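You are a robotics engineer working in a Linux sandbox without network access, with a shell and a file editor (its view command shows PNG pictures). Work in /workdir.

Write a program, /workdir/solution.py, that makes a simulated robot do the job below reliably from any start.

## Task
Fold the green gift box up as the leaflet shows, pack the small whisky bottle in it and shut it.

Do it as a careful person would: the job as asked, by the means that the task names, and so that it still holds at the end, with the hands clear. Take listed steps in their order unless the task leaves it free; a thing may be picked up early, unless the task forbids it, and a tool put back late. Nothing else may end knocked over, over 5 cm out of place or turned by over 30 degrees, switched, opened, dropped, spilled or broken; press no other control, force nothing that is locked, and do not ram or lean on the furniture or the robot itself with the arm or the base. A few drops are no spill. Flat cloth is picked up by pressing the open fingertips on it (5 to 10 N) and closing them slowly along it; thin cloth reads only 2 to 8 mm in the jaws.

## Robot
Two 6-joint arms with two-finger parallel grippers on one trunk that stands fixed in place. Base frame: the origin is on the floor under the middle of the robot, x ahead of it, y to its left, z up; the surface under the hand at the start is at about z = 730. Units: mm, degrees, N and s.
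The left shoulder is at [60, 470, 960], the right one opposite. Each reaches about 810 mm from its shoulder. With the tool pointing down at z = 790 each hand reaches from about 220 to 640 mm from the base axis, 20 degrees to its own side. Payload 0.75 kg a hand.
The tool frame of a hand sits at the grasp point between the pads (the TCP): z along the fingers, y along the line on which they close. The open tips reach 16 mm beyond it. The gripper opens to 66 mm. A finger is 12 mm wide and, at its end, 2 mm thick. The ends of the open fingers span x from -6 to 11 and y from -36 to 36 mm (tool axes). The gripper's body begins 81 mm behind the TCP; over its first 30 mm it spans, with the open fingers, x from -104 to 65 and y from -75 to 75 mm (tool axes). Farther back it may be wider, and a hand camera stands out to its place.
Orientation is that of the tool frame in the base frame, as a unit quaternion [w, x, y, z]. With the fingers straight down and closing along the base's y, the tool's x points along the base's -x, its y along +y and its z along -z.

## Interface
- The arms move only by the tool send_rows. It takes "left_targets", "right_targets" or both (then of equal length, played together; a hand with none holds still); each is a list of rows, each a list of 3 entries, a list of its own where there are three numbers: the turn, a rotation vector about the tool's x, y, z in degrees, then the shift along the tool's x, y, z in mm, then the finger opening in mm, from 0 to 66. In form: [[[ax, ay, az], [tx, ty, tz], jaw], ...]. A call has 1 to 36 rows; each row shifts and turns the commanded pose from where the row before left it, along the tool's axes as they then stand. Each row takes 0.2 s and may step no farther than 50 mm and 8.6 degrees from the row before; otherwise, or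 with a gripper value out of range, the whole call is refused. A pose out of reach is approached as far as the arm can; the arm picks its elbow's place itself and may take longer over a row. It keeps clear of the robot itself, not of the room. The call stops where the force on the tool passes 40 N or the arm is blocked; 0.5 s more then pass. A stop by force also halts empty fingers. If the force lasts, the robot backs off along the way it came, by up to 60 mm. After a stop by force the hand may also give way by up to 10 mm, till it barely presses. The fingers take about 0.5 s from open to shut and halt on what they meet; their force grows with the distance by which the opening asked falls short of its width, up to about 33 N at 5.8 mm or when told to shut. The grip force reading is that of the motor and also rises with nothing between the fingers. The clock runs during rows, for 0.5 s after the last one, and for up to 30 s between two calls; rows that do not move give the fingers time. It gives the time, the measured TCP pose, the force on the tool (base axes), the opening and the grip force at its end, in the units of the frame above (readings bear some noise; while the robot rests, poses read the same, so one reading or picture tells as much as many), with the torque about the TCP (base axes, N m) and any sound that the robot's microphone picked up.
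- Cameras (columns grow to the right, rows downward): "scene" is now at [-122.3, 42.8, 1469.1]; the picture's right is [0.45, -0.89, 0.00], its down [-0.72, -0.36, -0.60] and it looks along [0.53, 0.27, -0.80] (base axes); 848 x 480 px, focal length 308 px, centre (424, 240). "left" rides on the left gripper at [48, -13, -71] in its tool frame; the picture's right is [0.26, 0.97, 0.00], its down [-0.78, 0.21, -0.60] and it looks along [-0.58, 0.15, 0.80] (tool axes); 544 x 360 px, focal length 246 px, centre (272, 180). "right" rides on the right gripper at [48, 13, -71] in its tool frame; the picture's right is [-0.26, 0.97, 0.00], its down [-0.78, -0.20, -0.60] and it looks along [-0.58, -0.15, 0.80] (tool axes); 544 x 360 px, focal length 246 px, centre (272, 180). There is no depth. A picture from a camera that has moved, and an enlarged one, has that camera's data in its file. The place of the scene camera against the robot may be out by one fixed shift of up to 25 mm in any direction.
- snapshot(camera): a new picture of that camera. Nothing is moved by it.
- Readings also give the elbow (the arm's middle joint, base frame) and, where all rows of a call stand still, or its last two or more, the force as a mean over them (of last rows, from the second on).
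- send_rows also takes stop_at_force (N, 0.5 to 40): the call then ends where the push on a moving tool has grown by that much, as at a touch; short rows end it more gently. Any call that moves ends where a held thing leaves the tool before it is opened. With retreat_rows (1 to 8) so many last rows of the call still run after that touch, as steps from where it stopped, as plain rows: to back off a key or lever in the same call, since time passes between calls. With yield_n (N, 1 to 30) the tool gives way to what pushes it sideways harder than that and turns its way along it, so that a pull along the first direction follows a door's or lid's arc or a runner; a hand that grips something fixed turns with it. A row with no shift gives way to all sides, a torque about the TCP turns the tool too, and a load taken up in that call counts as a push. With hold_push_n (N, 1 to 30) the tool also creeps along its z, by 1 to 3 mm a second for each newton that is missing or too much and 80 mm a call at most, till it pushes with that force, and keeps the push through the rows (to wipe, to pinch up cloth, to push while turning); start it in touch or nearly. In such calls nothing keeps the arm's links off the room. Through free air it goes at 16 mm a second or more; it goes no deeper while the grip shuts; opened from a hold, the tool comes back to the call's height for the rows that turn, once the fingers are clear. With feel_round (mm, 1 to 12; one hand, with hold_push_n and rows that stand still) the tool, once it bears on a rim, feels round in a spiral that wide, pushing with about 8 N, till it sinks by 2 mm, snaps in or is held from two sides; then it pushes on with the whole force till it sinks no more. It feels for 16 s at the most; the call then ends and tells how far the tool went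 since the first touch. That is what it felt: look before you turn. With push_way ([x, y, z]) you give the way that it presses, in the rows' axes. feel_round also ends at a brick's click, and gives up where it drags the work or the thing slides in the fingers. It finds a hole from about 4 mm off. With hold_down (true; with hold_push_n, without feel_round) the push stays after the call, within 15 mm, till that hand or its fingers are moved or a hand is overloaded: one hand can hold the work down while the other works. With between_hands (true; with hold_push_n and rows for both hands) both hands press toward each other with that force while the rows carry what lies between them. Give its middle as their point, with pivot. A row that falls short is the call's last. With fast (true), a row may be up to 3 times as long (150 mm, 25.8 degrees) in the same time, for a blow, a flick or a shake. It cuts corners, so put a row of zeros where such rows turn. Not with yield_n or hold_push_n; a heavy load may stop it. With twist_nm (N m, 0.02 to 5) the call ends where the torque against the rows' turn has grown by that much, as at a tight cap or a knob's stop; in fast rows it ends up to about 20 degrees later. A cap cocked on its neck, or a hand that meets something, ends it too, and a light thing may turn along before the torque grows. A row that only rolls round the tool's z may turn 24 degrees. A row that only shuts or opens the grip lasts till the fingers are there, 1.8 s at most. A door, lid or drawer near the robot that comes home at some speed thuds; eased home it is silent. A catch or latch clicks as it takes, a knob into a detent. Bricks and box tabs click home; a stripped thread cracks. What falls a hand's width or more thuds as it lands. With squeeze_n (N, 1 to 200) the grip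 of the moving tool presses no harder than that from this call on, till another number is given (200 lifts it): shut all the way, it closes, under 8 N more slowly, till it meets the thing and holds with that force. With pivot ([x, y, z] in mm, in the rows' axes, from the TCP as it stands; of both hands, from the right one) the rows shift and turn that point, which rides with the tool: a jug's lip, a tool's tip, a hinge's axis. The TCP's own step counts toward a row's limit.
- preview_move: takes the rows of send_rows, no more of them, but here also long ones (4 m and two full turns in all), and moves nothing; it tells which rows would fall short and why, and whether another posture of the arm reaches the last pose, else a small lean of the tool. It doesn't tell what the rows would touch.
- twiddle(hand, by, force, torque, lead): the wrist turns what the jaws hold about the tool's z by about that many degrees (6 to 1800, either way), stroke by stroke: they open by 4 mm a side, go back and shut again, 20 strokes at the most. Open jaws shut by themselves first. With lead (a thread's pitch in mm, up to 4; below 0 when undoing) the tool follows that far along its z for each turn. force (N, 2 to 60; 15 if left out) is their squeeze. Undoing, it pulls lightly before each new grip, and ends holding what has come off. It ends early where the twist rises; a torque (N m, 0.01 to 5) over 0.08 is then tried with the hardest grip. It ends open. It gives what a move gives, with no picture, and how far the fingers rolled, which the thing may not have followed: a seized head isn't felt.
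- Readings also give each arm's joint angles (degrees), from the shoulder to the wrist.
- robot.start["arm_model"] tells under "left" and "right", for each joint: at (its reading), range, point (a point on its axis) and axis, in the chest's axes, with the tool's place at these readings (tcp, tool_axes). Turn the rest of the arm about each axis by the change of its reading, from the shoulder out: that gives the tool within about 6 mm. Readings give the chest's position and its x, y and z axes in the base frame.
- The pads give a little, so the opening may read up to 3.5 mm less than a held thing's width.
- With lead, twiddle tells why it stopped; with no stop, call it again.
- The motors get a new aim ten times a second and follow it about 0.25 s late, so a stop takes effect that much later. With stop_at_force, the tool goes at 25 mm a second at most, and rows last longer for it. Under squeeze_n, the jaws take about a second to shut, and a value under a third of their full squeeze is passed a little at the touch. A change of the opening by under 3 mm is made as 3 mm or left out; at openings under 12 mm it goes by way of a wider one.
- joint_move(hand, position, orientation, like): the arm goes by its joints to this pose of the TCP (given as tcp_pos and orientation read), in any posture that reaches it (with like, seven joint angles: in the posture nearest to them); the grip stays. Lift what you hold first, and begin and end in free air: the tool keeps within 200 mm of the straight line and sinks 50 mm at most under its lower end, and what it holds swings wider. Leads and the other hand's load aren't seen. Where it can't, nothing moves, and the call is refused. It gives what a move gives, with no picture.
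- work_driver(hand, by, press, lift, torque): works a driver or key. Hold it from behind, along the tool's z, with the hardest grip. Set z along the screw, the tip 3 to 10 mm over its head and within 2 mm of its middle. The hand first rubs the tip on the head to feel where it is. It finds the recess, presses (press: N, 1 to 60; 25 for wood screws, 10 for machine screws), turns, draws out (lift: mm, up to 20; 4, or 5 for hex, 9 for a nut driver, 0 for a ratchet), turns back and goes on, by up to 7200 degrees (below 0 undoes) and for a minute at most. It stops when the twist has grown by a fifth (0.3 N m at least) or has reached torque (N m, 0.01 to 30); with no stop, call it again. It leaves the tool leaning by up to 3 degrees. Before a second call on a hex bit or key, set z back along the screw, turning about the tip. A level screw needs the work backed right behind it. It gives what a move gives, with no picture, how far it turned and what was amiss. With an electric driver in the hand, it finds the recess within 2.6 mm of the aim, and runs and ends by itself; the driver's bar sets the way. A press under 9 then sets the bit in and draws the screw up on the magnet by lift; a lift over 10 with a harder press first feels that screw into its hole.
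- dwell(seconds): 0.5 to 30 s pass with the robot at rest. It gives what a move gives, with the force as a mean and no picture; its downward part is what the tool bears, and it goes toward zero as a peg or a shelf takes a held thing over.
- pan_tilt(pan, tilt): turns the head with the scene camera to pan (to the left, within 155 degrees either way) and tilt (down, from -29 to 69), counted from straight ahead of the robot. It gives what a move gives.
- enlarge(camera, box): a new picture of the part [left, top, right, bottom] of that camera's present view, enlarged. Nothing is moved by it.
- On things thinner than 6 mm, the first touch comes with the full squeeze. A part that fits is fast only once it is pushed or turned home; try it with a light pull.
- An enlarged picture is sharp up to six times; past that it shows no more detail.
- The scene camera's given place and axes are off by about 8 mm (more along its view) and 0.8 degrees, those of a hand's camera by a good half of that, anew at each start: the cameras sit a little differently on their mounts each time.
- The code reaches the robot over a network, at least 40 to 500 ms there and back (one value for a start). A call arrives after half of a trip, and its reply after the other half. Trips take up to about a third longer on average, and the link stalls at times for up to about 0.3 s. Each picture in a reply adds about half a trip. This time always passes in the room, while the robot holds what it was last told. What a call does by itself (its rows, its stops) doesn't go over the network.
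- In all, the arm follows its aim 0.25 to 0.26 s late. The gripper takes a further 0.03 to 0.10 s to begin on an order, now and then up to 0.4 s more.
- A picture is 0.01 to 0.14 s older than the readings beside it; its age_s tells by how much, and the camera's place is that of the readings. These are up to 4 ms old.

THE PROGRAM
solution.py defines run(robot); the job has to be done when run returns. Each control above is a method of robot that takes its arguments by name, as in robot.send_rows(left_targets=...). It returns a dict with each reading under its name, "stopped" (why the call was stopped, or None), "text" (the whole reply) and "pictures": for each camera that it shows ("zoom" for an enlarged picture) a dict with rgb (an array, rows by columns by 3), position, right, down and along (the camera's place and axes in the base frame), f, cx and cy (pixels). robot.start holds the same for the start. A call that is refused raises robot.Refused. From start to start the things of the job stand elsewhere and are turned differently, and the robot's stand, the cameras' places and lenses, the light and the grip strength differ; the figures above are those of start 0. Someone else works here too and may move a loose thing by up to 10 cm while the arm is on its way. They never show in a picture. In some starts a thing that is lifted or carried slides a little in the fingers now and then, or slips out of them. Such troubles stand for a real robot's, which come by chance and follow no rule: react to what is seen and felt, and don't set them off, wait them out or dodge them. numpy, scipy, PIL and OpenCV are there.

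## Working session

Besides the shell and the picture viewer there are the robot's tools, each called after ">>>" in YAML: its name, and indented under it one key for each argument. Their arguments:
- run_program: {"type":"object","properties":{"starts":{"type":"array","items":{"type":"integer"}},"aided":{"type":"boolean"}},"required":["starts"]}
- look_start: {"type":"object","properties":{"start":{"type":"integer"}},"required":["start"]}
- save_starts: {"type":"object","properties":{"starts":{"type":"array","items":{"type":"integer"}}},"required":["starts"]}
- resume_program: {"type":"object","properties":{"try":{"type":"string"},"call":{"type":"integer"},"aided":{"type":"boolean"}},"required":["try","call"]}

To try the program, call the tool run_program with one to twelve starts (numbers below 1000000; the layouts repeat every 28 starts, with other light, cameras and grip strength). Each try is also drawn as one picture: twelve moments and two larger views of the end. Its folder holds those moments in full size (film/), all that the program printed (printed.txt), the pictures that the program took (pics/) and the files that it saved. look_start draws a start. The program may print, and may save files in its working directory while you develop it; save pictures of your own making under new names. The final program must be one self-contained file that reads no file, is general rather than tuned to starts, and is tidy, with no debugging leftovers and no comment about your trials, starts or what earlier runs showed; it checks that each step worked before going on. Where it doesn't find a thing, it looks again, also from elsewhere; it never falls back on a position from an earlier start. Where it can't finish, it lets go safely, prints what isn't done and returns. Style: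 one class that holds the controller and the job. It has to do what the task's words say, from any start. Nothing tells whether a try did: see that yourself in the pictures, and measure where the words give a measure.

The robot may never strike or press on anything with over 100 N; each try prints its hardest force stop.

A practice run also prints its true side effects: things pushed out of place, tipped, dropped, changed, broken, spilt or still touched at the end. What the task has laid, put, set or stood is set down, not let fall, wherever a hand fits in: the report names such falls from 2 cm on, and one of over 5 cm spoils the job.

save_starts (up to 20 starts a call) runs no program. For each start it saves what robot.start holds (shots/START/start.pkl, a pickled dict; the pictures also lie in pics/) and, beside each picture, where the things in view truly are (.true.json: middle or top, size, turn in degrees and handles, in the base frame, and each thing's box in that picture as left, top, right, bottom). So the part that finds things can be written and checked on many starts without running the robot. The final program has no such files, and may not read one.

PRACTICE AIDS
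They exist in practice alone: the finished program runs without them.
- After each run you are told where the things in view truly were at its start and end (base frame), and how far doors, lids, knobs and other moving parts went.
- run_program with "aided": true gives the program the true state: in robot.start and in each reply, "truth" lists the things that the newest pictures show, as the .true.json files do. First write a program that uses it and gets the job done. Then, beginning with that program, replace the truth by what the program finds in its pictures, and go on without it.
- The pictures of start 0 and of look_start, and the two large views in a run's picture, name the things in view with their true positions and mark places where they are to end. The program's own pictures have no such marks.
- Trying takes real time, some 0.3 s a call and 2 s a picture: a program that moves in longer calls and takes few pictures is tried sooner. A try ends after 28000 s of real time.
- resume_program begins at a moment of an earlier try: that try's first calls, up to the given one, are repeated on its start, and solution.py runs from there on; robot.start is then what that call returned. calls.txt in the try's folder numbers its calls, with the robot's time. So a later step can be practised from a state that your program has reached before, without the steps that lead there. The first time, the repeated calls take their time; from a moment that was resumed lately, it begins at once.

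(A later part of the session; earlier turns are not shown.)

```bash
cd /workdir && for d in runs/065_*; do echo "${d:5}: $(paste -sd'|' $d/printed.txt | cut -c1-400)"; done
```

```text
065_start56: The box is folded, packed and shut.
065_start57: The box is folded, packed and shut.
065_start58: The box is folded, packed and shut.
065_start59: The box is folded, packed and shut.
065_start60: The box is folded, packed and shut.
065_start61: The box is folded, packed and shut.
065_start62: The box is folded, packed and shut.
065_start63: packing the bottle: the box has moved under the hand|packing the bottle: the bottle has been moved|laying the bottle by: the bottle has been moved|laying the bottle by: the bottle has been moved|laying the bottle by: the bottle has been moved|laying the bottle by: the bottle has been moved|laying the bottle by: the bottle has been moved|laying the bottle by: the bottle has been moved|laying the bo
065_start64: The box is folded, packed and shut.
065_start65: front: the finger has slid over the front wall|The box is folded, packed and shut.
065_start66: laying the bottle by: the bottle has been moved|right front ear and right back ear: stopped in row 2 (left hand): the force on the tool passed its limit at 40 N (the readings are from after the stop); the commanded pose is now the measured one|The box is folded, packed and shut.
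065_start67: The box is folded, packed and shut.
```

```bash
cd /workdir && ls && ls runs | tail -30 && cat runs/065_start63/printed.txt | head -60 && ls runs/065_start63 runs/065_start63/pics | head -80
```

```text
__pycache__
bak
build.sh
dev
lf
ll
mz
ov
pics
runs
shots
showtruth.py
solution.py
src
start0
061_start44
062_start12
062_start15
062_start17
062_start19
062_start20
062_start23
062_start24
062_start25
062_start26
062_start36
062_start38
062_start44
063_start38
064_start23
064_start34
064_start36
064_start38
065_start56
065_start57
065_start58
065_start59
065_start60
065_start61
065_start62
065_start63
065_start64
065_start65
065_start66
065_start67
packing the bottle: the box has moved under the hand
packing the bottle: the bottle has been moved
laying the bottle by: the bottle has been moved
laying the bottle by: the bottle has been moved
laying the bottle by: the bottle has been moved
laying the bottle by: the bottle has been moved
laying the bottle by: the bottle has been moved
laying the bottle by: the bottle has been moved
laying the bottle by: the bottle has been moved
packing the bottle: laying the bottle by did not come right
laying the bottle by: the bottle has been moved
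laying the bottle by: the bottle has been moved
laying the bottle by: the bottle has been moved
laying the bottle by: the bottle has been moved
laying the bottle by: the bottle has been moved
laying the bottle by: the bottle has been moved
laying the bottle by: the bottle has been moved
packing the bottle: laying the bottle by did not come right
Stopped: packing the bottle did not come right. Not done: pack the bottle, shut the lid.
runs/065_start63:
calls.txt
film
film.png
pics
printed.txt
solution.py

runs/065_start63/pics:
000_left.json
000_left.png
000_right.json
000_right.png
000_scene.json
000_scene.png
003_scene.json
003_scene.png
004_zoom.json
004_zoom.png
007_left.json
007_left.png
009_left.json
009_left.png
013_left.json
013_left.png
016_left.json
016_left.png
019_left.json
019_left.png
023_right.json
023_right.png
025_right.json
025_right.png
028_right.json
028_right.png
031_right.json
031_right.png
034_right.json
034_right.png
037_zoom.json
037_zoom.png
038_scene.json
038_scene.png
039_scene.json
039_scene.png
041_zoom.json
041_zoom.png
042_left.json
042_left.png
057_scene.json
057_scene.png
059_zoom.json
059_zoom.png
060_left.json
060_left.png
064_zoom.json
064_zoom.png
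072_scene.json
072_scene.png
074_zoom.json
074_zoom.png
075_left.json
075_left.png
077_zoom.json
077_zoom.png
086_zoom.json
086_zoom.png
092_zoom.json
092_zoom.png
103_zoom.json
103_zoom.png
113_zoom.json
113_zoom.png
125_zoom.json
125_zoom.png
134_zoom.json
134_zoom.png
141_zoom.json
141_zoom.png
147_zoom.json
```

```bash
cd /workdir && cat src/35_bottle* src/70_job*
```

```text
    # ---------------------------------------------------------------- bottle

    def grasp(self, low, high):
        """Shuts the left hand on the bottle."""
        self.set_jaw("left", 0.)
        self.check_grasp(low, high)

    def check_grasp(self, low, high):
        if not low < self.now["left_grip_width"] < high:
            raise Failed("the bottle is not in the hand")

    def lay_bottle(self):
        """Moves the standing bottle into the open by its cap, takes it anew and lowers it over its bottom edge."""
        hand, heading = "left", -115.
        cap, axes = self.bottle[:3] + 49 * UP, lean(0, wrap(self.bottle[3] - heading, 180.) + heading)
        self.approach(hand, cap + 65 * UP, axes, 66., cap)
        self.grasp(18, 28)
        foot, ahead = np.array([405, self.place[1] / 2 + 238, TABLE]), lean(90, heading)[:, 2]
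        self.play({hand: self.route(hand, dict(position=cap + 7 * UP, speed=3.),
                                    dict(position=foot + 122 * UP, axes=lean(0, heading), speed=15.),
                                    dict(position=foot + 115 * UP, speed=3.))}, carrying=True)
        self.check_grasp(18, 28)
        self.set_jaw(hand, 50.)

        def lowered(angle, jaw):
            axes = lean(50 - angle, heading)
            cap = foot + 13 * ahead + turn(cross(UP, ahead) * angle) @ (123 * UP - 13 * ahead)
            return cap + 6 * axes[:, 2], axes, jaw, np.zeros(3)

        self.go(hand, *lowered(0, 50.)[:3])
        self.settle(hand, within=1.5)
        self.grasp(18, 28)
        self.play({hand: [lowered(angle, 0.) for angle in np.r_[0:88:4, 88, 90, 90]]}, free=False, carrying=True)
        self.set_jaw(hand, 44.)
        self.go(hand, self.arm[hand].goal[0] + 30 * ahead + 90 * UP, free=False, speed=12.)

    def check_bottle_still(self):
        match, pose = fit_bottle([self.look("scene", self.bottle[:3], 170)], self.bottle)
        if match < BOTTLE_SEEN / 3 or np.linalg.norm((pose - self.bottle)[:2]) > 15:
            raise Failed("the bottle has been moved")

    def move_bottle(self, goal, heading, *waypoints, least_tilt=0):
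        """Takes the lying bottle across its width, leaning if need be, and carries it low to `goal`."""
        hand, facing = "left", wrap(self.bottle[3] + 90, 180.) - 90
        middle = self.bottle[:3] - 14 * lean(90, self.bottle[3])[:, 2]
        leans = [turn([0, min(34 - tilt, 0), 0]) @ lean(tilt, facing) for tilt in range(least_tilt, 41, 5)]
        axes = next((axes for axes in leans if self.roomy(hand, middle + 80 * UP, axes)), leans[-1])
        grip, spin = middle + 10 * axes[:, 2], turn([0, 0, heading - facing])
        self.approach(hand, grip + 90 * UP, axes, 66., grip + 36 * UP)
        self.check_bottle_still()
        self.go(hand, grip, speed=6., free=False)
        self.grasp(52, 61)
        legs = [dict(position=point + spin @ (grip - self.bottle[:3]), axes=spin @ axes, speed=15.)
                for point in (*waypoints, goal)]
        self.play({hand: self.route(hand, dict(position=grip + 12 * UP, speed=4.), *legs)}, carrying=True)
        self.check_grasp(52, 61)
        self.bottle = np.r_[goal, self.bottle[3] + heading - facing, 90]

    def set_down(self, middle):
        """Lowers the bottle in the hand till its middle is at this point, and lets go."""
        hand = "left"
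        end = self.arm[hand].goal[0] + middle - self.bottle[:3]
        self.play({hand: self.route(hand, dict(position=[*end[:2], self.arm[hand].goal[0][2]], speed=4.),
                                    dict(position=end + 7 * UP, speed=7.),
                                    dict(position=end - UP, speed=3.))}, free=False)
        self.set_jaw(hand, 66.)
        self.bottle[:3] = middle
        self.go(hand, end + 60 * UP, speed=10., free=False)

    def lay_by(self):
        """Lays the bottle beside the work place, unless it lies there."""
        def step(_):
            if not self.bottle[4]:
                self.lay_bottle()
            else:
                self.move_bottle(self.siding + 12 * UP, -90, least_tilt=20 if self.latched else 0)   # clear of the lid
                self.set_down(self.siding)

        self.ensure("laying the bottle by", step, self.find_bottle,
                    lambda: self.bottle[4] and np.linalg.norm(self.bottle[:3] - self.siding) < 20, tries=7)

    def pack_bottle(self):
        self.square_up()
        self.find_bottle()
        self.lay_by()
        self.move_bottle(self.at(0, -2, 71), self.box[2], self.at(-170, 10, 30), self.at(-160, -2, 71))
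        try:
            self.check_held()
        except Failed:
            self.set_down(self.siding)
            raise
        match, pose = fit_bottle([self.look_at_box()], self.bottle)
        if match > BOTTLE_SEEN:
            slid = (pose - self.bottle)[:3] @ self.way(1, 0, 0)
            self.bottle[:3] += self.way(np.clip(slid, -20, 20), 0, 0)
        self.set_down(self.at(0, -2, 15 + CARD))
        self.withdraw("left", (-30, -10, 50))

    # ---------------------------------------------------------------- the job

    def ensure(self, what, step, look, done, tries=4):
        """Repeats a step, which is told the number of the attempt, until a look afterwards shows it done."""
        for attempt in range(tries):
            if done():
                break
            try:
                step(attempt)
            except (Failed, self.robot.Refused) as trouble:
                print(f"{what}: {trouble}")
                self.let_go()
            look()
        if not done():
            raise Failed(f"{what} did not come right")

    def bring(self, wanted, step, also=(), tries=4):
        """Repeats a step until the creases in `wanted` rest within their ranges; those in `also` are measured too."""
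        def in_place(attempt):
            self.square_up()
            step(attempt)

        ranges = {name: SWEEP[name.split()[-1]] for name in (*wanted, *also)}
        self.ensure(" and ".join(wanted), in_place, lambda: self.locate(ranges, HANDS),
                    lambda: all(low <= self.crease[name] <= high for name, (low, high) in wanted.items()), tries)

    def prepare(self):
        """Measures the robot, lays the bottle by and slides the blank to where both hands can work on it."""
        self.call("pan_tilt", pan=-5, tilt=55)
        self.stand_aside(*HANDS)
        self.locate()
        self.calibrate(190)
        self.find_bottle()
        self.place = work_spot(self.overview, self.bottle)
        self.siding = np.array([550, max(self.place[1] + 228, 150), TABLE + 15])
        self.lay_by()
        self.stand_aside("left")
        self.locate()
        self.square_up(7.)
        self.stand_aside(*HANDS)
        self.locate()
        self.calibrate(110)

    def raise_walls(self):
        self.bring({"front": SQUARE}, lambda n: self.fold_front(min(165 + 2 * n, 170)),
                   ["left front ear", "right front ear"], tries=7)
        self.bring({"back": (28, 110)}, lambda _: self.lift_back(), ["lid", "front"])
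        self.bring({"back": (90, 106)}, lambda n: self.bend_back(171 + 2 * n),
                   ["lid", "front", "left back ear", "right back ear"])

    def fold_all_ears(self):
        self.place = np.array([EASY_PLACE[0], self.place[1]])
        for hand, holder in HANDS[::-1], HANDS:
            self.bring({f"{hand} {wall} ear": SQUARE for wall in ("front", "back")},
                       lambda n: self.fold_ears(hand, holder, 10. - 2 * n), ["front", "back"])

    def roll_sides(self):
        for hand, holder in HANDS[::-1], HANDS:
            names = [f"{hand} {name}" for name in ("outer", "top", "inner")]
            self.ensure(f"the {hand} side wall", lambda _: self.roll_side(hand, holder),
                        lambda: self.locate({name: SWEEP[name.split()[-1]] for name in names}, HANDS),
                        lambda: hand in self.latched and self.crease[names[0]] > 78)
            self.crease.update(dict.fromkeys(names + [f"{hand} front ear", f"{hand} back ear", "front", "back"], 90))

    def fold_lid_flaps(self):
        self.place[1] = min(EASY_PLACE[1], EASY_PLACE[1] + self.place[1] / 4)
        self.locate({"lid": SWEEP["lid"]}, HANDS)
        for hand, holder in HANDS[::-1], HANDS:
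            self.bring({f"{hand} wing": (84, 104)}, lambda n: self.fold_wing(hand, holder, 4.5 - n), ["lid"])
        self.bring({"lid": (-55, -22), "tuck": (42, 80)}, lambda n: self.fold_tuck(106 + 4 * n, -70))

    def pack(self):
        def look():
            self.locate()
            match, self.bottle = fit_bottle([self.seen], np.r_[self.at(0, 0, 15 + CARD), self.bottle[3], 90])
            self.packed = match > BOTTLE_SEEN and (np.abs(self.local(self.bottle[:3])[:2]) < [9, 22]).all()

        self.ensure("packing the bottle", lambda _: self.pack_bottle(), look, lambda: self.packed)

    def shut(self):
        def step(_):
            self.square_up()
            self.shut_lid()

        def look():
            self.locate({name: SWEEP[name] for name in ("lid", "tuck")}, HANDS)
            inside = np.array([self.at(x, y, 25) for x, y in product(range(-80, 81, 4), range(-60, 61, 4))])
            cap_shows = sample(self.seen.red, project(self.seen, inside)).sum() > 8
            if cap_shows and self.crease["lid"] > 70:           # then the lid cannot be that far down
                self.crease.update(lid=22, tuck=55)
                self.locate({"lid": (-60, 60), "tuck": SWEEP["tuck"]}, HANDS)

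        self.place[1] = max(self.place[1], 0)
        self.ensure("shutting the lid", step, look, lambda: self.crease["lid"] > 82, tries=6)

    def run(self):
        steps = {"make room": self.prepare, "raise the front and back walls": self.raise_walls,
                 "fold the ears in": self.fold_all_ears, "roll the side walls in": self.roll_sides,
                 "fold the wings and the tuck flap": self.fold_lid_flaps,
                 "pack the bottle": self.pack, "shut the lid": self.shut}
        try:
            for name in list(steps):
                steps[name]()
                del steps[name]
            print("The box is folded, packed and shut.")
        except Exception as trouble:
            print(f"Stopped: {trouble}. Not done: {', '.join(steps)}.")
            self.let_go()
```

```bash
cd /workdir && cat src/10_motion* src/20_looks*
```

```text
class GiftBoxJob:
    """Controller for the two arms and the steps of the job."""

    def __init__(self, robot):
        self.robot = robot
        self.now = dict(robot.start)
        self.arm = {hand: self.new_arm(hand, robot.start["arm_model"][hand]) for hand in HANDS}
        for hand, arm in self.arm.items():
            arm.sent = self.reading(hand)
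            arm.q = self.joints(hand)
            arm.goal = self.pose(hand)
            view, (tip, tool) = view_of(robot.start["pictures"][hand]), arm.sent
            arm.lens = (view.position - tip) @ tool, tool.T @ view.axes
        self.errors = {source: np.zeros(len(spread)) for source, spread in ERROR_SPREAD.items()}
        self.sightings = []
        self.box = self.bottle = self.place = self.siding = self.overview = self.seen = None
        self.crease = dict.fromkeys(CREASES, 0.)
        self.clicks, self.latched, self.packed = 0, set(), False

    # ---------------------------------------------------------------- kinematics

    def new_arm(self, hand, model):
        chest = np.array(self.now["chest position"], float)
        axes = nearest_rotation(np.array(model["tool_axes"]).T)
        return SimpleNamespace(
            zero=np.array(model["at"])[JOINTS], limits=np.array(model["range"])[JOINTS],
            points=np.array(model["point"])[JOINTS] + chest, axes=unit(np.array(model["axis"])[JOINTS]),
            tip=np.array(model["tcp"]) + chest + TIP * axes[:, 2], tool=axes,
            offset=np.zeros(6), shift=np.zeros(3), way=np.zeros(6), doubt=2.,
            jaw=float(self.now[hand + "_grip_width"]), push=np.zeros(3))

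    def chain(self, hand, q):
        """Fingertip, tool axes, and the joints' points and axes at the joint angles q."""
        arm = self.arm[hand]
        rot, shift, points, axes = np.eye(3), np.zeros(3), np.empty((6, 3)), np.empty((6, 3))
        for j in range(6):
            points[j], axes[j] = rot @ arm.points[j] + shift, rot @ arm.axes[j]
            rot = rot @ turn(arm.axes[j] * (q[j] - arm.zero[j]))
            shift = points[j] - rot @ arm.points[j]
        return rot @ arm.tip + shift, rot @ arm.tool, points, axes

    def solve(self, hand, position, axes, q):
        """Joint angles near q that reach a pose, and the miss in mm."""
        low, high = self.arm[hand].limits.T
        for _ in range(50):
            tip, tool, points, spins = self.chain(hand, q)
            miss = np.r_[position - tip, 200 * cv2.Rodrigues(axes @ tool.T)[0].ravel()]
            if np.abs(miss).max() < .03:
                break
            jacobian = np.c_[cross(spins, tip - points), 200 * spins].T
            step = np.degrees(np.linalg.solve(jacobian.T @ jacobian + 16 * np.eye(6), jacobian.T @ miss))
            q = np.clip(q + step / max(1, np.abs(step).max() / 20), low, high)
        return q, np.abs(miss).max()

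    def posture(self, hand, position, axes):
        """Joint angles that reach a pose with the elbow up and the wrist bent forward, or None."""
        arm, side = self.arm[hand], SIDE[hand]
        wrist = position - 216 * axes[:, 2] - arm.points[1]
        bend = np.degrees(np.arccos(min(np.linalg.norm(wrist) / 606, .98)))
        sink = np.degrees(np.arctan2(-wrist[2], np.hypot(*wrist[:2])))
        q = np.array([side * np.degrees(np.arctan2(wrist[1], wrist[0])), 78.8 + sink - bend, 11.2 + 2 * bend, 0, 0, 0])
        along = axes[:, 2] @ self.chain(hand, q)[1]
        q[3:5] = np.degrees([side * np.arctan2(along[1], along[0]), np.arccos(np.clip(along[2], -1, 1))])
        q[5] = side * turn_of(self.chain(hand, q)[1].T @ axes)[2]
        q, miss = self.solve(hand, position, axes, np.clip(q, *arm.limits.T))
        return q if miss < 1 and (np.abs(q[[3, 5]]) < 172).all() else None

    def roomy(self, hand, position, axes):
        """Whether a pose can be reached with some play left in every joint."""
        q, arm = self.posture(hand, position, axes), self.arm[hand]
        return (q is not None and (q > arm.limits[:, 0] + 3).all() and (q < arm.limits[:, 1] - 3).all()
                and abs(q[4]) > 12 and np.linalg.norm(position - 216 * axes[:, 2] - arm.points[1]) < 588)

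    def within_reach(self, hand, position, axes):
        """The position, drawn toward the middle of the hand's range as far as is needed; None if that does not help."""
        places = np.linspace(position, [370, -150 * SIDE[hand], position[2]], 11)
        return next((place for place in places if place[0] > 300 and self.roomy(hand, place, axes)), None)

    def reading(self, hand):
        """Fingertip pose as the motors tell it."""
        w, x, y, z = self.now[hand + "_orientation"]
        axes = Rotation.from_quat([x, y, z, w]).as_matrix()
        return np.array(self.now[hand + "_tcp_pos"]) + TIP * axes[:, 2], axes

    def joints(self, hand):
        return self.solve(hand, *self.reading(hand), np.array(self.now[hand + "_joint angles"])[JOINTS])[0]

    def pose(self, hand):
        """Fingertip pose with the arm's errors taken into account."""
        tip, tool = self.chain(hand, self.joints(hand) + self.arm[hand].offset)[:2]
        return tip + self.arm[hand].shift, tool

    # ---------------------------------------------------------------- motion

    def call(self, control, **arguments):
        reply = getattr(self.robot, control)(**arguments)
        self.now.update(reply)
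        self.clicks += bool(re.search(r"heard:.*click", reply["text"]))
        return reply

    def command(self, hand, q, push=np.zeros(3)):
        """Pose to command for the joint angles q: it leads each joint by its friction, its sag and the push."""
        arm = self.arm[hand]
        tip, tool, points, spins = self.chain(hand, q)
        levers = cross(spins, tip - 100 * tool[:, 2] - points)[:, 2] / 1000
        lead = arm.way * FRICTION * [1, abs(levers[1]), 1, 1, 1, 1] + SAG * levers
        lead += GIVE * (cross(spins, tip - points) @ push) / 1000
        return self.chain(hand, np.clip(q + lead, *(arm.limits + [.3, -.3]).T))[:2]

    def learn(self, hand):
        """The robot does not tell the pose that it was last commanded; where a free hand has come to rest shows it."""
        arm = self.arm[hand]
        (sent, sent_axes), (seen, seen_axes) = arm.sent, self.command(hand, self.joints(hand))
        gap = np.linalg.norm(seen - sent) + 1e-6
        if gap > 9 and seen[2] > TABLE + 190:                  # up there nothing can be holding the hand back
            arm.doubt = 9.
        gain = arm.doubt / (arm.doubt + 1) * min(1, (2 + 5 * arm.doubt) / gap)
        arm.sent = sent + gain * (seen - sent), turn(gain * turn_of(seen_axes @ sent_axes.T)) @ sent_axes
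        arm.doubt = (1 - gain) * arm.doubt + .08

    def row(self, hand, position, axes, jaw, push):
        """Rows that bring a hand to a pose."""
        arm = self.arm[hand]
        q, miss = self.solve(hand, position - arm.shift, axes, arm.q + arm.offset)
        if miss > 5:
            raise Failed(f"the {hand} hand cannot reach {np.round(position)}")
        q = q - arm.offset
        moves = np.abs(q - arm.q) > .04
        arm.way = np.where(moves, np.sign(q - arm.q), arm.way)
        arm.q = np.where(moves, q, arm.q)
        (aim, aim_axes), (sent, sent_axes) = self.command(hand, q, push), arm.sent
        shift = aim - TIP * aim_axes[:, 2] - (sent - TIP * sent_axes[:, 2])
        spin = turn_of(sent_axes.T @ aim_axes)
        count = int(max(np.linalg.norm(shift) // 49.5, np.linalg.norm(spin) // 8.5)) + 1
        arm.sent, arm.goal, arm.jaw, arm.push = (aim, aim_axes), (position, axes), jaw, push
        return [[(spin / count).tolist(), ((sent_axes @ turn(spin * k / count)).T @ shift / count).tolist(), float(jaw)]
                for k in range(count)]

    def rows(self, paths):
        """Rows of equal number for the hands' paths, and for each row the number of its path entry."""
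        rows, entries = {hand: [] for hand in paths}, []
        before = {hand: SimpleNamespace(**vars(self.arm[hand])) for hand in paths}
        for k in range(max(map(len, paths.values()))):
            for hand, path in paths.items():
                try:
                    rows[hand] += self.row(hand, *path[k]) if k < len(path) else []
                except Failed:
                    self.arm.update(before)
                    raise
            entries += [k] * (max(map(len, rows.values())) - len(entries))
            for hand, own in rows.items():
                own += [[[0, 0, 0], [0, 0, 0], self.arm[hand].jaw]] * (len(entries) - len(own))
        return rows, entries

    def play(self, paths, free=True, carrying=False, **options):
        """Runs lists of (position, axes, jaw, push), one entry a row, for one hand or for both together.

        A `free` hand ends touching nothing."""
        for hand in paths:
            if not self.arm[hand].push.any():
                self.arm[hand].q = self.joints(hand)
        rows, entries = self.rows(paths)
        for k in range(0, len(entries), 36):
            targets = {hand + "_targets": own[k:k + 36] for hand, own in rows.items()}
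            stopped = self.call("send_rows", **targets, **options)["stopped"]
            for hand in re.findall(r"(left|right) hand out of reach", self.now["text"]):
                self.arm[hand].doubt = 9.
            if stopped:
                holds = {hand: self.line(hand, push=arm.push) for hand, arm in self.arm.items()}
                for hand, arm in self.arm.items():              # a stop has both arms stay where they are
                    arm.goal, arm.push, arm.way, arm.doubt = self.pose(hand), np.zeros(3), np.zeros(6), 9.
                    arm.sent = self.command(hand, self.joints(hand))
                number = re.search(r"row (\d+)", stopped)
                if carrying or not number or "left the tool" not in stopped:
                    raise Failed(stopped)
                rest = entries[min(k + int(number[1]), len(entries) - 1)]      # card has snapped out of a pinch: go on
                paths = {hand: path[rest:] or path[-1:] for hand, path in {**holds, **paths}.items()}
                return self.play(paths, False, **options)
        for hand in paths:
            if free and not carrying and not self.arm[hand].push.any():
                self.learn(hand)

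    def line(self, start, position=None, axes=None, jaw=None, push=None, speed=25., spin=6., ease=True):
        """Path from a path entry (or a hand's present goal) to a pose, at `speed` mm and `spin` degrees a row."""
        if isinstance(start, str):
            arm = self.arm[start]
            start = (*arm.goal, arm.jaw, arm.push)
        old, old_axes, old_jaw, old_push = start
        new = old if position is None else np.asarray(position, float)
        rotation = np.zeros(3) if axes is None else turn_of(old_axes.T @ axes)
        push = np.zeros(3) if push is None else np.asarray(push, float)
        rows = max(np.linalg.norm(new - old) / speed, np.linalg.norm(rotation) / spin,
                   np.linalg.norm(push - old_push) / 4, 1)
        parts = np.linspace(0, 1, int(np.ceil(rows)) + 1)[1:]
        if ease and np.linalg.norm(new - old) * parts[0] > 6:
            parts = np.r_[parts[:-1], 1 - .45 * parts[0], 1 - .15 * parts[0], 1]
        return [(old + f * (new - old), old_axes @ turn(f * rotation), old_jaw if jaw is None else jaw,
                 old_push + f * (push - old_push)) for f in parts]

    def swing(self, hand, position, axes, jaw=None):
        """Path through free air along which the joints turn evenly, so that the wrist never meets its stops."""
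        arm = self.arm[hand]
        begin, end = self.joints(hand) + arm.offset, self.posture(hand, position, axes)
        if end is None:
            raise Failed(f"the {hand} hand cannot reach {np.round(position)}")
        count = int(max(np.abs(end - begin).max() / 7, np.linalg.norm(position - arm.goal[0]) / 35)) + 1
        parts = np.r_[np.arange(1, count) / count, 1 - .45 / count, 1 - .15 / count, 1]
        path, first, last = [], arm.goal[0][2] + (HULL @ arm.goal[1][2]).min(), position[2] + (HULL @ axes[2]).min()
        for f in parts:
            tip, tool = self.chain(hand, begin + f * (end - begin))[:2]
            tip[2] = max(tip[2], first + f * (last - first) - (HULL @ tool[2]).min())
            path.append((tip, tool, arm.jaw if jaw is None else jaw, np.zeros(3)))
        return path

    def route(self, hand, *legs):
        """Path through several legs, each a dict of the arguments of line()."""
        path = []
        for k, leg in enumerate(legs):
            path += self.line(path[-1] if path else hand, **{"ease": k == len(legs) - 1, **leg})
        return path

    def go(self, hand, position=None, axes=None, jaw=None, free=True, **how):
        self.play({hand: self.line(hand, position, axes, jaw, **how)}, free)

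    def miss(self, hand):
        return self.pose(hand)[0] - self.arm[hand].goal[0]

    def compliance(self, hand):
        """How far a hand yields to a force, in mm per N."""
        arm = self.arm[hand]
        tip, _, points, spins = self.chain(hand, arm.q + arm.offset)
        levers = cross(spins, tip - points)
        return levers.T * np.radians(GIVE) @ levers / 1000

    def effort(self, hand):
        """Force with which a hand bears on what it touches, from the push asked for and from how far it falls short."""
        return self.arm[hand].push - np.linalg.solve(self.compliance(hand), self.miss(hand))

    def settle(self, *hands, within=1.2):
        """Corrects free hands until they stand on their goals."""
        for _ in range(4):
            off = [hand for hand in hands if np.linalg.norm(self.miss(hand)) > within]
            if not off:
                return
            self.play({hand: self.line(hand) for hand in off})

    # ---------------------------------------------------------------- box frame

    def at(self, x, y, z):
        """Point of the box frame in the base frame."""
        return self.way(x, y, z) + [self.box[0], self.box[1], TABLE]

    def local(self, point):
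        return (np.asarray(point) - self.at(0, 0, 0)) @ turn([0, 0, self.box[2]])

    def way(self, x, y, z):
        """Direction of the box frame in the base frame."""
        return turn([0, 0, self.box[2]]) @ [x, y, z]

    def spot(self, panel, x, y, out, angles):
        """Base-frame place of the flat blank's point (x, y), `out` mm off the panel's outer face, at these angles."""
        rot, shift = fold(angles)[panel]
        return self.at(*(rot @ [x, y, -out] + shift))

    def aimed(self, tilt, heading, roll=0.):
        """lean() with the heading counted from the box's X."""
        return lean(tilt, heading + self.box[2], roll)

    # ---------------------------------------------------------------- cameras

    def camera(self, source, told, errors):
        """True place and axes of a camera, from what it tells (for a hand: the joint angles) and from its errors."""
        if source == "scene":
            return told[0] + errors[:3], turn(errors[3:]) @ told[1]
        tip, tool = self.chain(source, told + errors[:6])[:2]
        place, axes = self.arm[source].lens
        return tip + tool @ (place + errors[6:9]) + errors[12:], tool @ turn(errors[9:12]) @ axes

    def corrected(self, source, picture):
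        view = view_of(picture)
        view.source, view.told = source, (view.position, view.axes)
        if source != "scene":
            place, axes = self.arm[source].lens
            tool = view.axes @ axes.T
            view.told = self.solve(source, view.position - tool @ place, tool, self.joints(source))[0]
        view.position, view.axes = self.camera(source, view.told, self.errors[source])
        return view

    def sighting(self, view):
        """Pose of the flat blank as one picture has it, with its weight, or None."""
        state = search(view, self.state(), self.box[2] + np.arange(-9, 10, 3))
        spread = np.r_[30, 30, 10, 30, 6, 6, np.zeros(len(CREASES))]
        state, covariance, agreeing = fit([view], state, spread, (20, 14, 9, 5, 3, 3))
        if agreeing < 90:
            return None
        rot, shift = (part[0] for part in placed(state))
        order = np.ix_(*[[0, 1, 3, 4, 5, 2]] * 2)
        return SimpleNamespace(
            source=view.source, told=view.told, rot=view.axes.T @ rot, shift=(shift - view.position) @ view.axes,
            weight=np.linalg.inv(np.linalg.cholesky(covariance[order] + np.diag([.3, .3, .3, .08, .08, .08]) ** 2)))

    def adjust(self):
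        """Finds the errors of arms and cameras that make all sightings agree; each batch saw the blank in one place."""
        spread = np.concatenate([*ERROR_SPREAD.values()])

        def split(values):
            *errors, poses = np.split(values, np.cumsum([*map(len, ERROR_SPREAD.values())]))
            return dict(zip(ERROR_SPREAD, errors)), poses.reshape(-1, 3)

        def misfit(values):
            errors, poses = split(values)
            parts = [values[:len(spread)] / spread]
            for (_, batch), (x, y, yaw) in zip(self.sightings, poses):
                for seen in batch:
                    position, axes = self.camera(seen.source, seen.told, errors[seen.source])
                    tilt = np.degrees(cv2.Rodrigues(axes @ seen.rot @ turn([0, 0, -yaw]))[0].ravel())
                    parts.append(seen.weight @ np.r_[position + axes @ seen.shift - [x, y, TABLE], tilt])
            return np.concatenate(parts)

        begin = np.concatenate([*self.errors.values()] + [pose for pose, _ in self.sightings])
        rough = least_squares(misfit, begin, max_nfev=5).x
        self.errors, poses = split(least_squares(misfit, rough, loss="cauchy", f_scale=3., max_nfev=12).x)
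        self.box = poses[-1]
        for hand, arm in self.arm.items():
            arm.offset, arm.shift = self.errors[hand][:6], self.errors[hand][12:]
            arm.goal = self.pose(hand)

    def state(self):
        return np.r_[self.box, 0, 0, 0, [self.crease[name] for name in CREASES]]

    def look(self, source, middle=None, width=232):
        """New picture of a camera; that of the scene camera is enlarged round a point, if one is given."""
        if middle is None:
            return self.corrected(source, self.call("snapshot", camera=source)["pictures"][source])
        size = np.array([width, width * 480 // 848])
        corner = np.clip(project(self.overview, middle) - size / 2, 0, [848, 480] - size).astype(int)
        box = [*corner.tolist(), *(corner + size).tolist()]
        return self.corrected(source, self.call("enlarge", camera=source, box=box)["pictures"]["zoom"])

    def look_at_box(self):
        corners = np.concatenate(faces(placed(self.state())))
        return self.look("scene", (corners.min(axis=0) + corners.max(axis=0)) / 2)

    def locate(self, ranges=None, hands=()):
        """Finds the box and the angles of the creases that `ranges` names; gives how far it has moved."""
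        ranges, before = ranges or {}, self.box
        spread = np.r_[12, 12, 6, 0, 0, 0, [8. if name in ranges else 1. for name in CREASES]]
        for attempt in range(3):
            if attempt == 2 or before is None:
                self.overview = self.look("scene")
                self.box = np.array([400., 0., 0.]) if self.box is None else self.box
                self.box = search(self.overview, self.state(), range(-180, 180, 6))[:3]
            views = [self.look_at_box()] + [self.look(hand) for hand in (HANDS if attempt else hands)]
            near = fit(views, self.state(), spread)[0]
            anywhere = fit(views, search(views[0], self.state(), self.box[2] + np.arange(-30, 31, 5)), spread)[0]
            fits = [fit(views, scan(views, guess, ranges), np.r_[spread[:6], np.sqrt(spread[6:])], (8, 5, 3, 3))
                    for guess in [near] + [anywhere] * bool(np.abs(anywhere - near)[:3].max() > 2)]
            scores = [sum(likeness(view, state) for view in views) for state, _, _ in fits]
            state, covariance, agreeing = fits[-1] if scores[-1] > scores[0] + 400 else fits[0]
            moved = np.linalg.norm(state[:2] - self.box[:2])
            self.box, self.seen = state[:3], views[0]
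            if agreeing > 90 and np.diag(covariance)[:3].max() < 1.5 and moved < 40:
                self.crease.update({name: state[6 + CREASES.index(name)] for name in ranges})
                change = np.zeros(3) if before is None else self.box - before
                return np.linalg.norm(change[:2]) + 2 * abs(wrap(change[2]))
        self.box = before
        raise Failed("the box is not to be seen")

    def check_still(self):
        """Fails if the box no longer stands where it was last found."""
        view = self.look_at_box()
        found = search(view, self.state(), self.box[2] + np.arange(-40, 41, 8))
        if likeness(view, found) > likeness(view, self.state()) + 2000:
            raise Failed("the box has been moved")

    def find_bottle(self):
        """Finds the bottle and makes sure of it from above, with the left hand's camera and the scene camera."""
        axes = lean(0, -90)
        for source in "scene", "scene", "left", "right":
            guess = search_bottle([self.look(source)])
            for _ in range(3):
                if guess is None:
                    break
                above = self.within_reach("left", np.r_[guess[:2], TABLE + 195] + 45 * axes[:, 0], axes)
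                self.play({"left": self.swing("left", above, axes, 66.)})
                self.bottle = search_bottle([self.look("scene", guess[:3], 170), self.look("left")])
                if self.bottle is not None and np.linalg.norm((self.bottle - guess)[:2]) < 25:
                    return
                guess = self.bottle
            self.stand_aside(*HANDS)
        raise Failed("the bottle is not to be seen")

    def stand_aside(self, *hands):
        self.play({hand: self.swing(hand, np.array([330., -390. * side, TABLE + 290]), lean(5, 30 * side), 66.)
                   for hand, side in SIDE.items() if hand in hands})

    def calibrate(self, height):
        """Has every camera look at the flat blank, the hands from several sides, to find the readings' errors."""
        for _ in range(3):
            batch = [self.sighting(self.seen)]
            for hand, side in SIDE.items():
                for tilt, heading, roll in ((38, 120, 180), (40, 120, 90), (30, 0, 135), (38, 30, -90), (20, 0, 45)):
                    axes = lean(tilt, heading * side, roll * side)
                    sight = axes @ turn([0, -20, 0]) @ UP
                    tip = self.at(0, 42, 0) - axes @ self.arm[hand].lens[0]
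                    tip += sight * (TABLE + height - tip[2]) / sight[2]
                    position = self.within_reach(hand, tip, axes)
                    if position is not None:
                        self.play({hand: self.swing(hand, position, axes, 66.)})
                        batch.append(self.sighting(self.look(hand)))
                self.stand_aside(hand)
            batch = [seen for seen in batch if seen]
            if self.locate() < 6 and all(sum(seen.source == hand for seen in batch) > 2 for hand in HANDS):
                self.sightings.append((self.box, batch))
                self.adjust()
                self.overview = self.look("scene")
                return
        raise Failed("the hands' cameras do not see the blank lie still")
```

```bash
cd /workdir && cat src/30_hands*; cut -c1-200 runs/065_start63/calls.txt | wc -l;  ls runs/065_start63/pics | grep png | tail -130 | tr '\n' ' '
```

```text
    # ---------------------------------------------------------------- ways of using a hand

    @staticmethod
    def lower_pad(point, axes, jaw):
        """Where a hand stands when the end of its lower finger's pad is at the point."""
        return point + axes[:, 1] * np.sign(axes[2, 1]) * jaw / 2

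    def approach(self, hand, position, axes, jaw, *more, watch=False):
        """Swings a free hand to a pose, goes on through more points and settles on the last.

        With `watch`, it first makes sure from that pose that the box is still there."""
        path = self.swing(hand, position, axes, jaw)
        if watch:
            self.play({hand: path})
            self.check_still()
            path = []
        for k, point in enumerate(more):
            path += self.line(path[-1] if path else hand, point, speed=20., ease=k == len(more) - 1)
        self.play({hand: path})
        self.settle(hand)

    def withdraw(self, hand, *shifts):
        """Takes a hand off the work by these steps along the box's axes, and on to where its camera sees the box."""
        if self.arm[hand].push[2] < -4:
            self.go(hand, push=-2 * UP)
        position, axes = self.pose(hand)
        self.arm[hand].goal = position, axes
        steps = position + np.cumsum([self.way(*shift) for shift in shifts], axis=0)
        legs = [dict(position=step, speed=20. if k else 8.) for k, step in enumerate(steps)]
        self.play({hand: self.route(hand, *legs)}, free=False)
        path = self.swing(hand, np.array([370., -250. * SIDE[hand], TABLE + 210]), lean(18, 92 * SIDE[hand]))
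        self.play({hand: path + self.line(path[-1], jaw=66.)})

    def backward(self, hand, length):
        """Step back along a hand's fingers, in the box's axes."""
        return -length * self.pose(hand)[1][:, 2] @ turn([0, 0, self.box[2]])

    def let_go(self):
        """Frees both hands and takes them away: back along their fingers, or else straight up."""
        for back, hand in product((40, 0), HANDS[::-1]):
            self.arm[hand].goal = self.pose(hand)
            if self.pose(hand)[0][2] < TABLE + 190:
                with suppress(Failed, self.robot.Refused):
                    opened = self.line(hand, jaw=min(self.now[hand + "_grip_width"] + 20, 66.))[-1]
                    self.play({hand: self.line(hand) + [opened] * 3}, free=False, squeeze_n=200)
                    self.withdraw(hand, self.backward(hand, back) + 10 * UP, self.backward(hand, back / 2) + 50 * UP)

    def hold(self, hand, x, y, axes, jaw=60., force=18., height=CARD, watch=False):
        """Presses the box on the table with both fingertips."""
        over = self.at(x, y, height + 13)
        self.approach(hand, over - 90 * axes[:, 2] + 40 * UP, axes, jaw, over, watch=watch)
        self.press(hand, self.at(x, y, height + 1.5 + 6 * abs(axes[2, 0])), force)

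    def press(self, hand, point, force):
        """Sets a hand down on a point and has it bear straight down with this force."""
        self.go(hand, point, push=-8 * UP, speed=4.)
        self.go(hand, push=np.clip(self.arm[hand].push - self.effort(hand), -8, 8) - force * UP)

    def check_held(self):
        """Finds the box again once a hand holds it."""
        if self.locate() > 16:
            raise Failed("the box has moved under the hand")

    def check_followed(self, hand, trouble):
        """Fails if a hand or its fingers have been kept from where they were sent."""
        if np.linalg.norm(self.miss(hand)) > 9 or self.now[hand + "_grip_width"] > self.arm[hand].jaw + 5:
            raise Failed(trouble)

    def bear(self, hand, way, within=2.):
        """Pushes harder or less hard along a direction until a loaded hand stands on its goal."""
        for _ in range(8):
            short = -self.miss(hand) @ way
            if abs(short) < within or self.arm[hand].push @ way > 23:
                return
            more = np.clip(.7 * short / (way @ self.compliance(hand) @ way), -3, 3)
            self.go(hand, push=self.arm[hand].push + more * way)

    def set_jaw(self, hand, jaw):
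        self.play({hand: self.line(hand, jaw=jaw) * 4}, free=False)

    def pinch(self, hand, grip, axes, *waypoints, watch=False):
        """Comes in by these offsets from the grip, along the box's axes, and shuts the fingers on the card."""
        first, *more = (grip + self.way(*offset) for offset in waypoints)
        self.approach(hand, first, axes, 32., *more, grip, watch=watch)
        self.set_jaw(hand, 0.)

    def release(self, hand, *shifts):
        self.set_jaw(hand, 26.)
        self.withdraw(hand, *shifts)

    def pinch_front(self, hand):
        """Takes the upright front wall between the fingers: low while it is loose, else clear of wings and bottle."""
        side, (x, y) = SIDE[hand], (44, -84) if len(self.latched) == 2 else (15, -64)
        grip = self.spot("front", side * x, y, -CARD / 2, self.crease)
        self.pinch(hand, grip, self.aimed(41, 90 + 90 * side), (72 * side, 0, 103), (0, 0, 40), watch=True)
        return grip

    def drag(self, grips, shift, spin=0.):
        """Slides the blank under the fingertips of one hand, or turns it too under those of both."""
        for hand, grip in grips.items():
            self.hold(hand, *self.local(grip)[:2], DRAG[hand], jaw=12., force=10.)
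        self.check_still()
        middle, paths = self.at(0, 42, 0), {}
        parts = np.linspace(0, 1, int(max(np.linalg.norm(shift) / 10, abs(spin) / 5)) + 4)
        for hand in grips:
            position, axes = self.arm[hand].goal
            points = np.array([middle + f * shift + turn([0, 0, f * spin]) @ (position - middle) for f in parts])
            paths[hand] = [(point, axes, 12., 4 * way - 9 * UP)
                           for point, way in zip(points, unit(np.gradient(points, axis=0)))]
            paths[hand] += [paths[hand][-1], (points[-1], axes, 12., -9 * UP)]
        self.play(paths)
        self.box = np.r_[(middle + shift + turn([0, 0, spin]) @ (self.at(0, 0, 0) - middle))[:2], self.box[2] + spin]
        for hand in grips:
            self.withdraw(hand, (0, 0, 40))

    def place_blank(self):
        """One stroke toward the work place: the blank is first slid to where both hands reach it, then turned."""
        def fits(hand, point):
            ends = point, middle + shift + turn([0, 0, spin]) @ (point - middle)
            return (cv2.pointPolygonTest(OUTLINE, self.local(point)[:2].tolist(), True) > 16
                    and all(self.roomy(hand, end, DRAG[hand]) for end in ends))

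        middle, spin = self.at(0, 42, 0), wrap(-90 - self.box[2])
        shift = np.r_[self.place[0] + 42, max(self.place[1], -55) if abs(spin) > 12 else self.place[1], TABLE] - middle
        spin /= max(np.ceil(abs(spin) / 72), 1)
        spoke = np.outer(range(20, 140, 5), turn([0, 0, -spin / 2])[:, 1])          # the outermost grips slip least
        grips = {hand: point for hand, side in SIDE.items() for point in middle - side * spoke if fits(hand, point)}
        if np.linalg.norm(shift) < 45 and abs(spin) > 3 and len(grips) == 2:
            self.drag(grips, shift, spin)
        else:
            hand, grip = HANDS[int(middle[1] < 0)], middle + [np.clip(330 - middle[0], 0, 80), 0, 0]
            parts = [f for f in np.linspace(1, .1, 10) if self.roomy(hand, grip + f * shift, DRAG[hand])]
            self.drag({hand: grip}, max(parts, default=1) * shift)

    def slide_box(self):
        """Slides the box by its upright front wall to the work place, and sets it square to the robot."""
        hand = min(HANDS, key=lambda hand: (hand not in self.latched and self.crease[f"{hand} outer"] > 25,
                                            SIDE[hand] * (self.box[1] - EASY_PLACE[1])))  # not past a raised side flap
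        self.pinch_front(hand)
        self.locate()
        grip, axes = self.local(self.arm[hand].goal[0]), turn([0, 0, -90 - self.box[2]]) @ self.arm[hand].goal[1]
        self.box = np.r_[self.place, -90]
        self.play({hand: self.route(hand, dict(position=self.arm[hand].goal[0] + 6 * UP, speed=3.),
                                    dict(position=self.at(*grip) + 6 * UP, axes=axes, speed=8., spin=3.),
                                    dict(position=self.at(*grip), speed=3.))}, free=False)
        self.release(hand, (SIDE[hand] * 10, 0, 40), (SIDE[hand] * 30, 0, 40))

    def square_up(self, within=14.):
        """Brings the box to the work place, unless it stands there."""
        step = self.place_blank if self.crease["front"] < 60 else self.slide_box
        self.ensure("placing the box", lambda _: step(), self.locate, tries=9, done=lambda: (
            np.linalg.norm(self.box[:2] - self.place) < within and abs(wrap(self.box[2] + 90)) < 2 + within / 3.5))
673
355_left.png 356_right.png 358_zoom.png 362_zoom.png 367_zoom.png 369_zoom.png 389_zoom.png 390_left.png 391_right.png 392_zoom.png 394_left.png 395_right.png 397_zoom.png 401_zoom.png 406_zoom.png 408_zoom.png 415_zoom.png 429_zoom.png 430_left.png 431_right.png 433_zoom.png 439_zoom.png 451_zoom.png 452_left.png 453_right.png 455_zoom.png 460_zoom.png 474_zoom.png 475_left.png 476_right.png 477_scene.png 479_zoom.png 480_left.png 482_zoom.png 486_zoom.png 487_zoom.png 488_left.png 489_right.png 498_zoom.png 499_zoom.png 500_left.png 501_right.png 504_zoom.png 508_zoom.png 513_zoom.png 514_scene.png 516_zoom.png 517_left.png 519_zoom.png 526_scene.png 528_zoom.png 529_left.png 535_zoom.png 539_zoom.png 540_zoom.png 541_left.png 542_right.png 544_zoom.png 549_zoom.png 554_zoom.png 555_scene.png 557_zoom.png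 558_left.png 564_zoom.png 568_scene.png 570_zoom.png 571_left.png 573_zoom.png 574_left.png 580_zoom.png 584_scene.png 586_zoom.png 587_left.png 589_zoom.png 593_scene.png 595_zoom.png 596_left.png 598_zoom.png 602_scene.png 604_zoom.png 605_left.png 608_zoom.png 612_scene.png 614_zoom.png 615_left.png 620_zoom.png 624_scene.png 626_zoom.png 627_left.png 629_zoom.png 630_left.png 636_zoom.png 640_scene.png 642_zoom.png 643_left.png 644_zoom.png 645_scene.png 647_zoom.png 648_left.png 652_zoom.png 656_scene.png 658_zoom.png 659_left.png 661_zoom.png 665_scene.png 667_zoom.png 668_left.png 670_zoom.png 674_scene.png 676_zoom.png 677_left.png 681_zoom.png 685_scene.png 687_zoom.png 688_left.png 690_zoom.png 694_scene.png 696_zoom.png 697_left.png 699_zoom.png 703_scene.png 705_zoom.png 706_left.png 708_zoom.png 709_left.png 714_zoom.png 718_scene.png 720_zoom.png 721_left.png 722_zoom.png 
```

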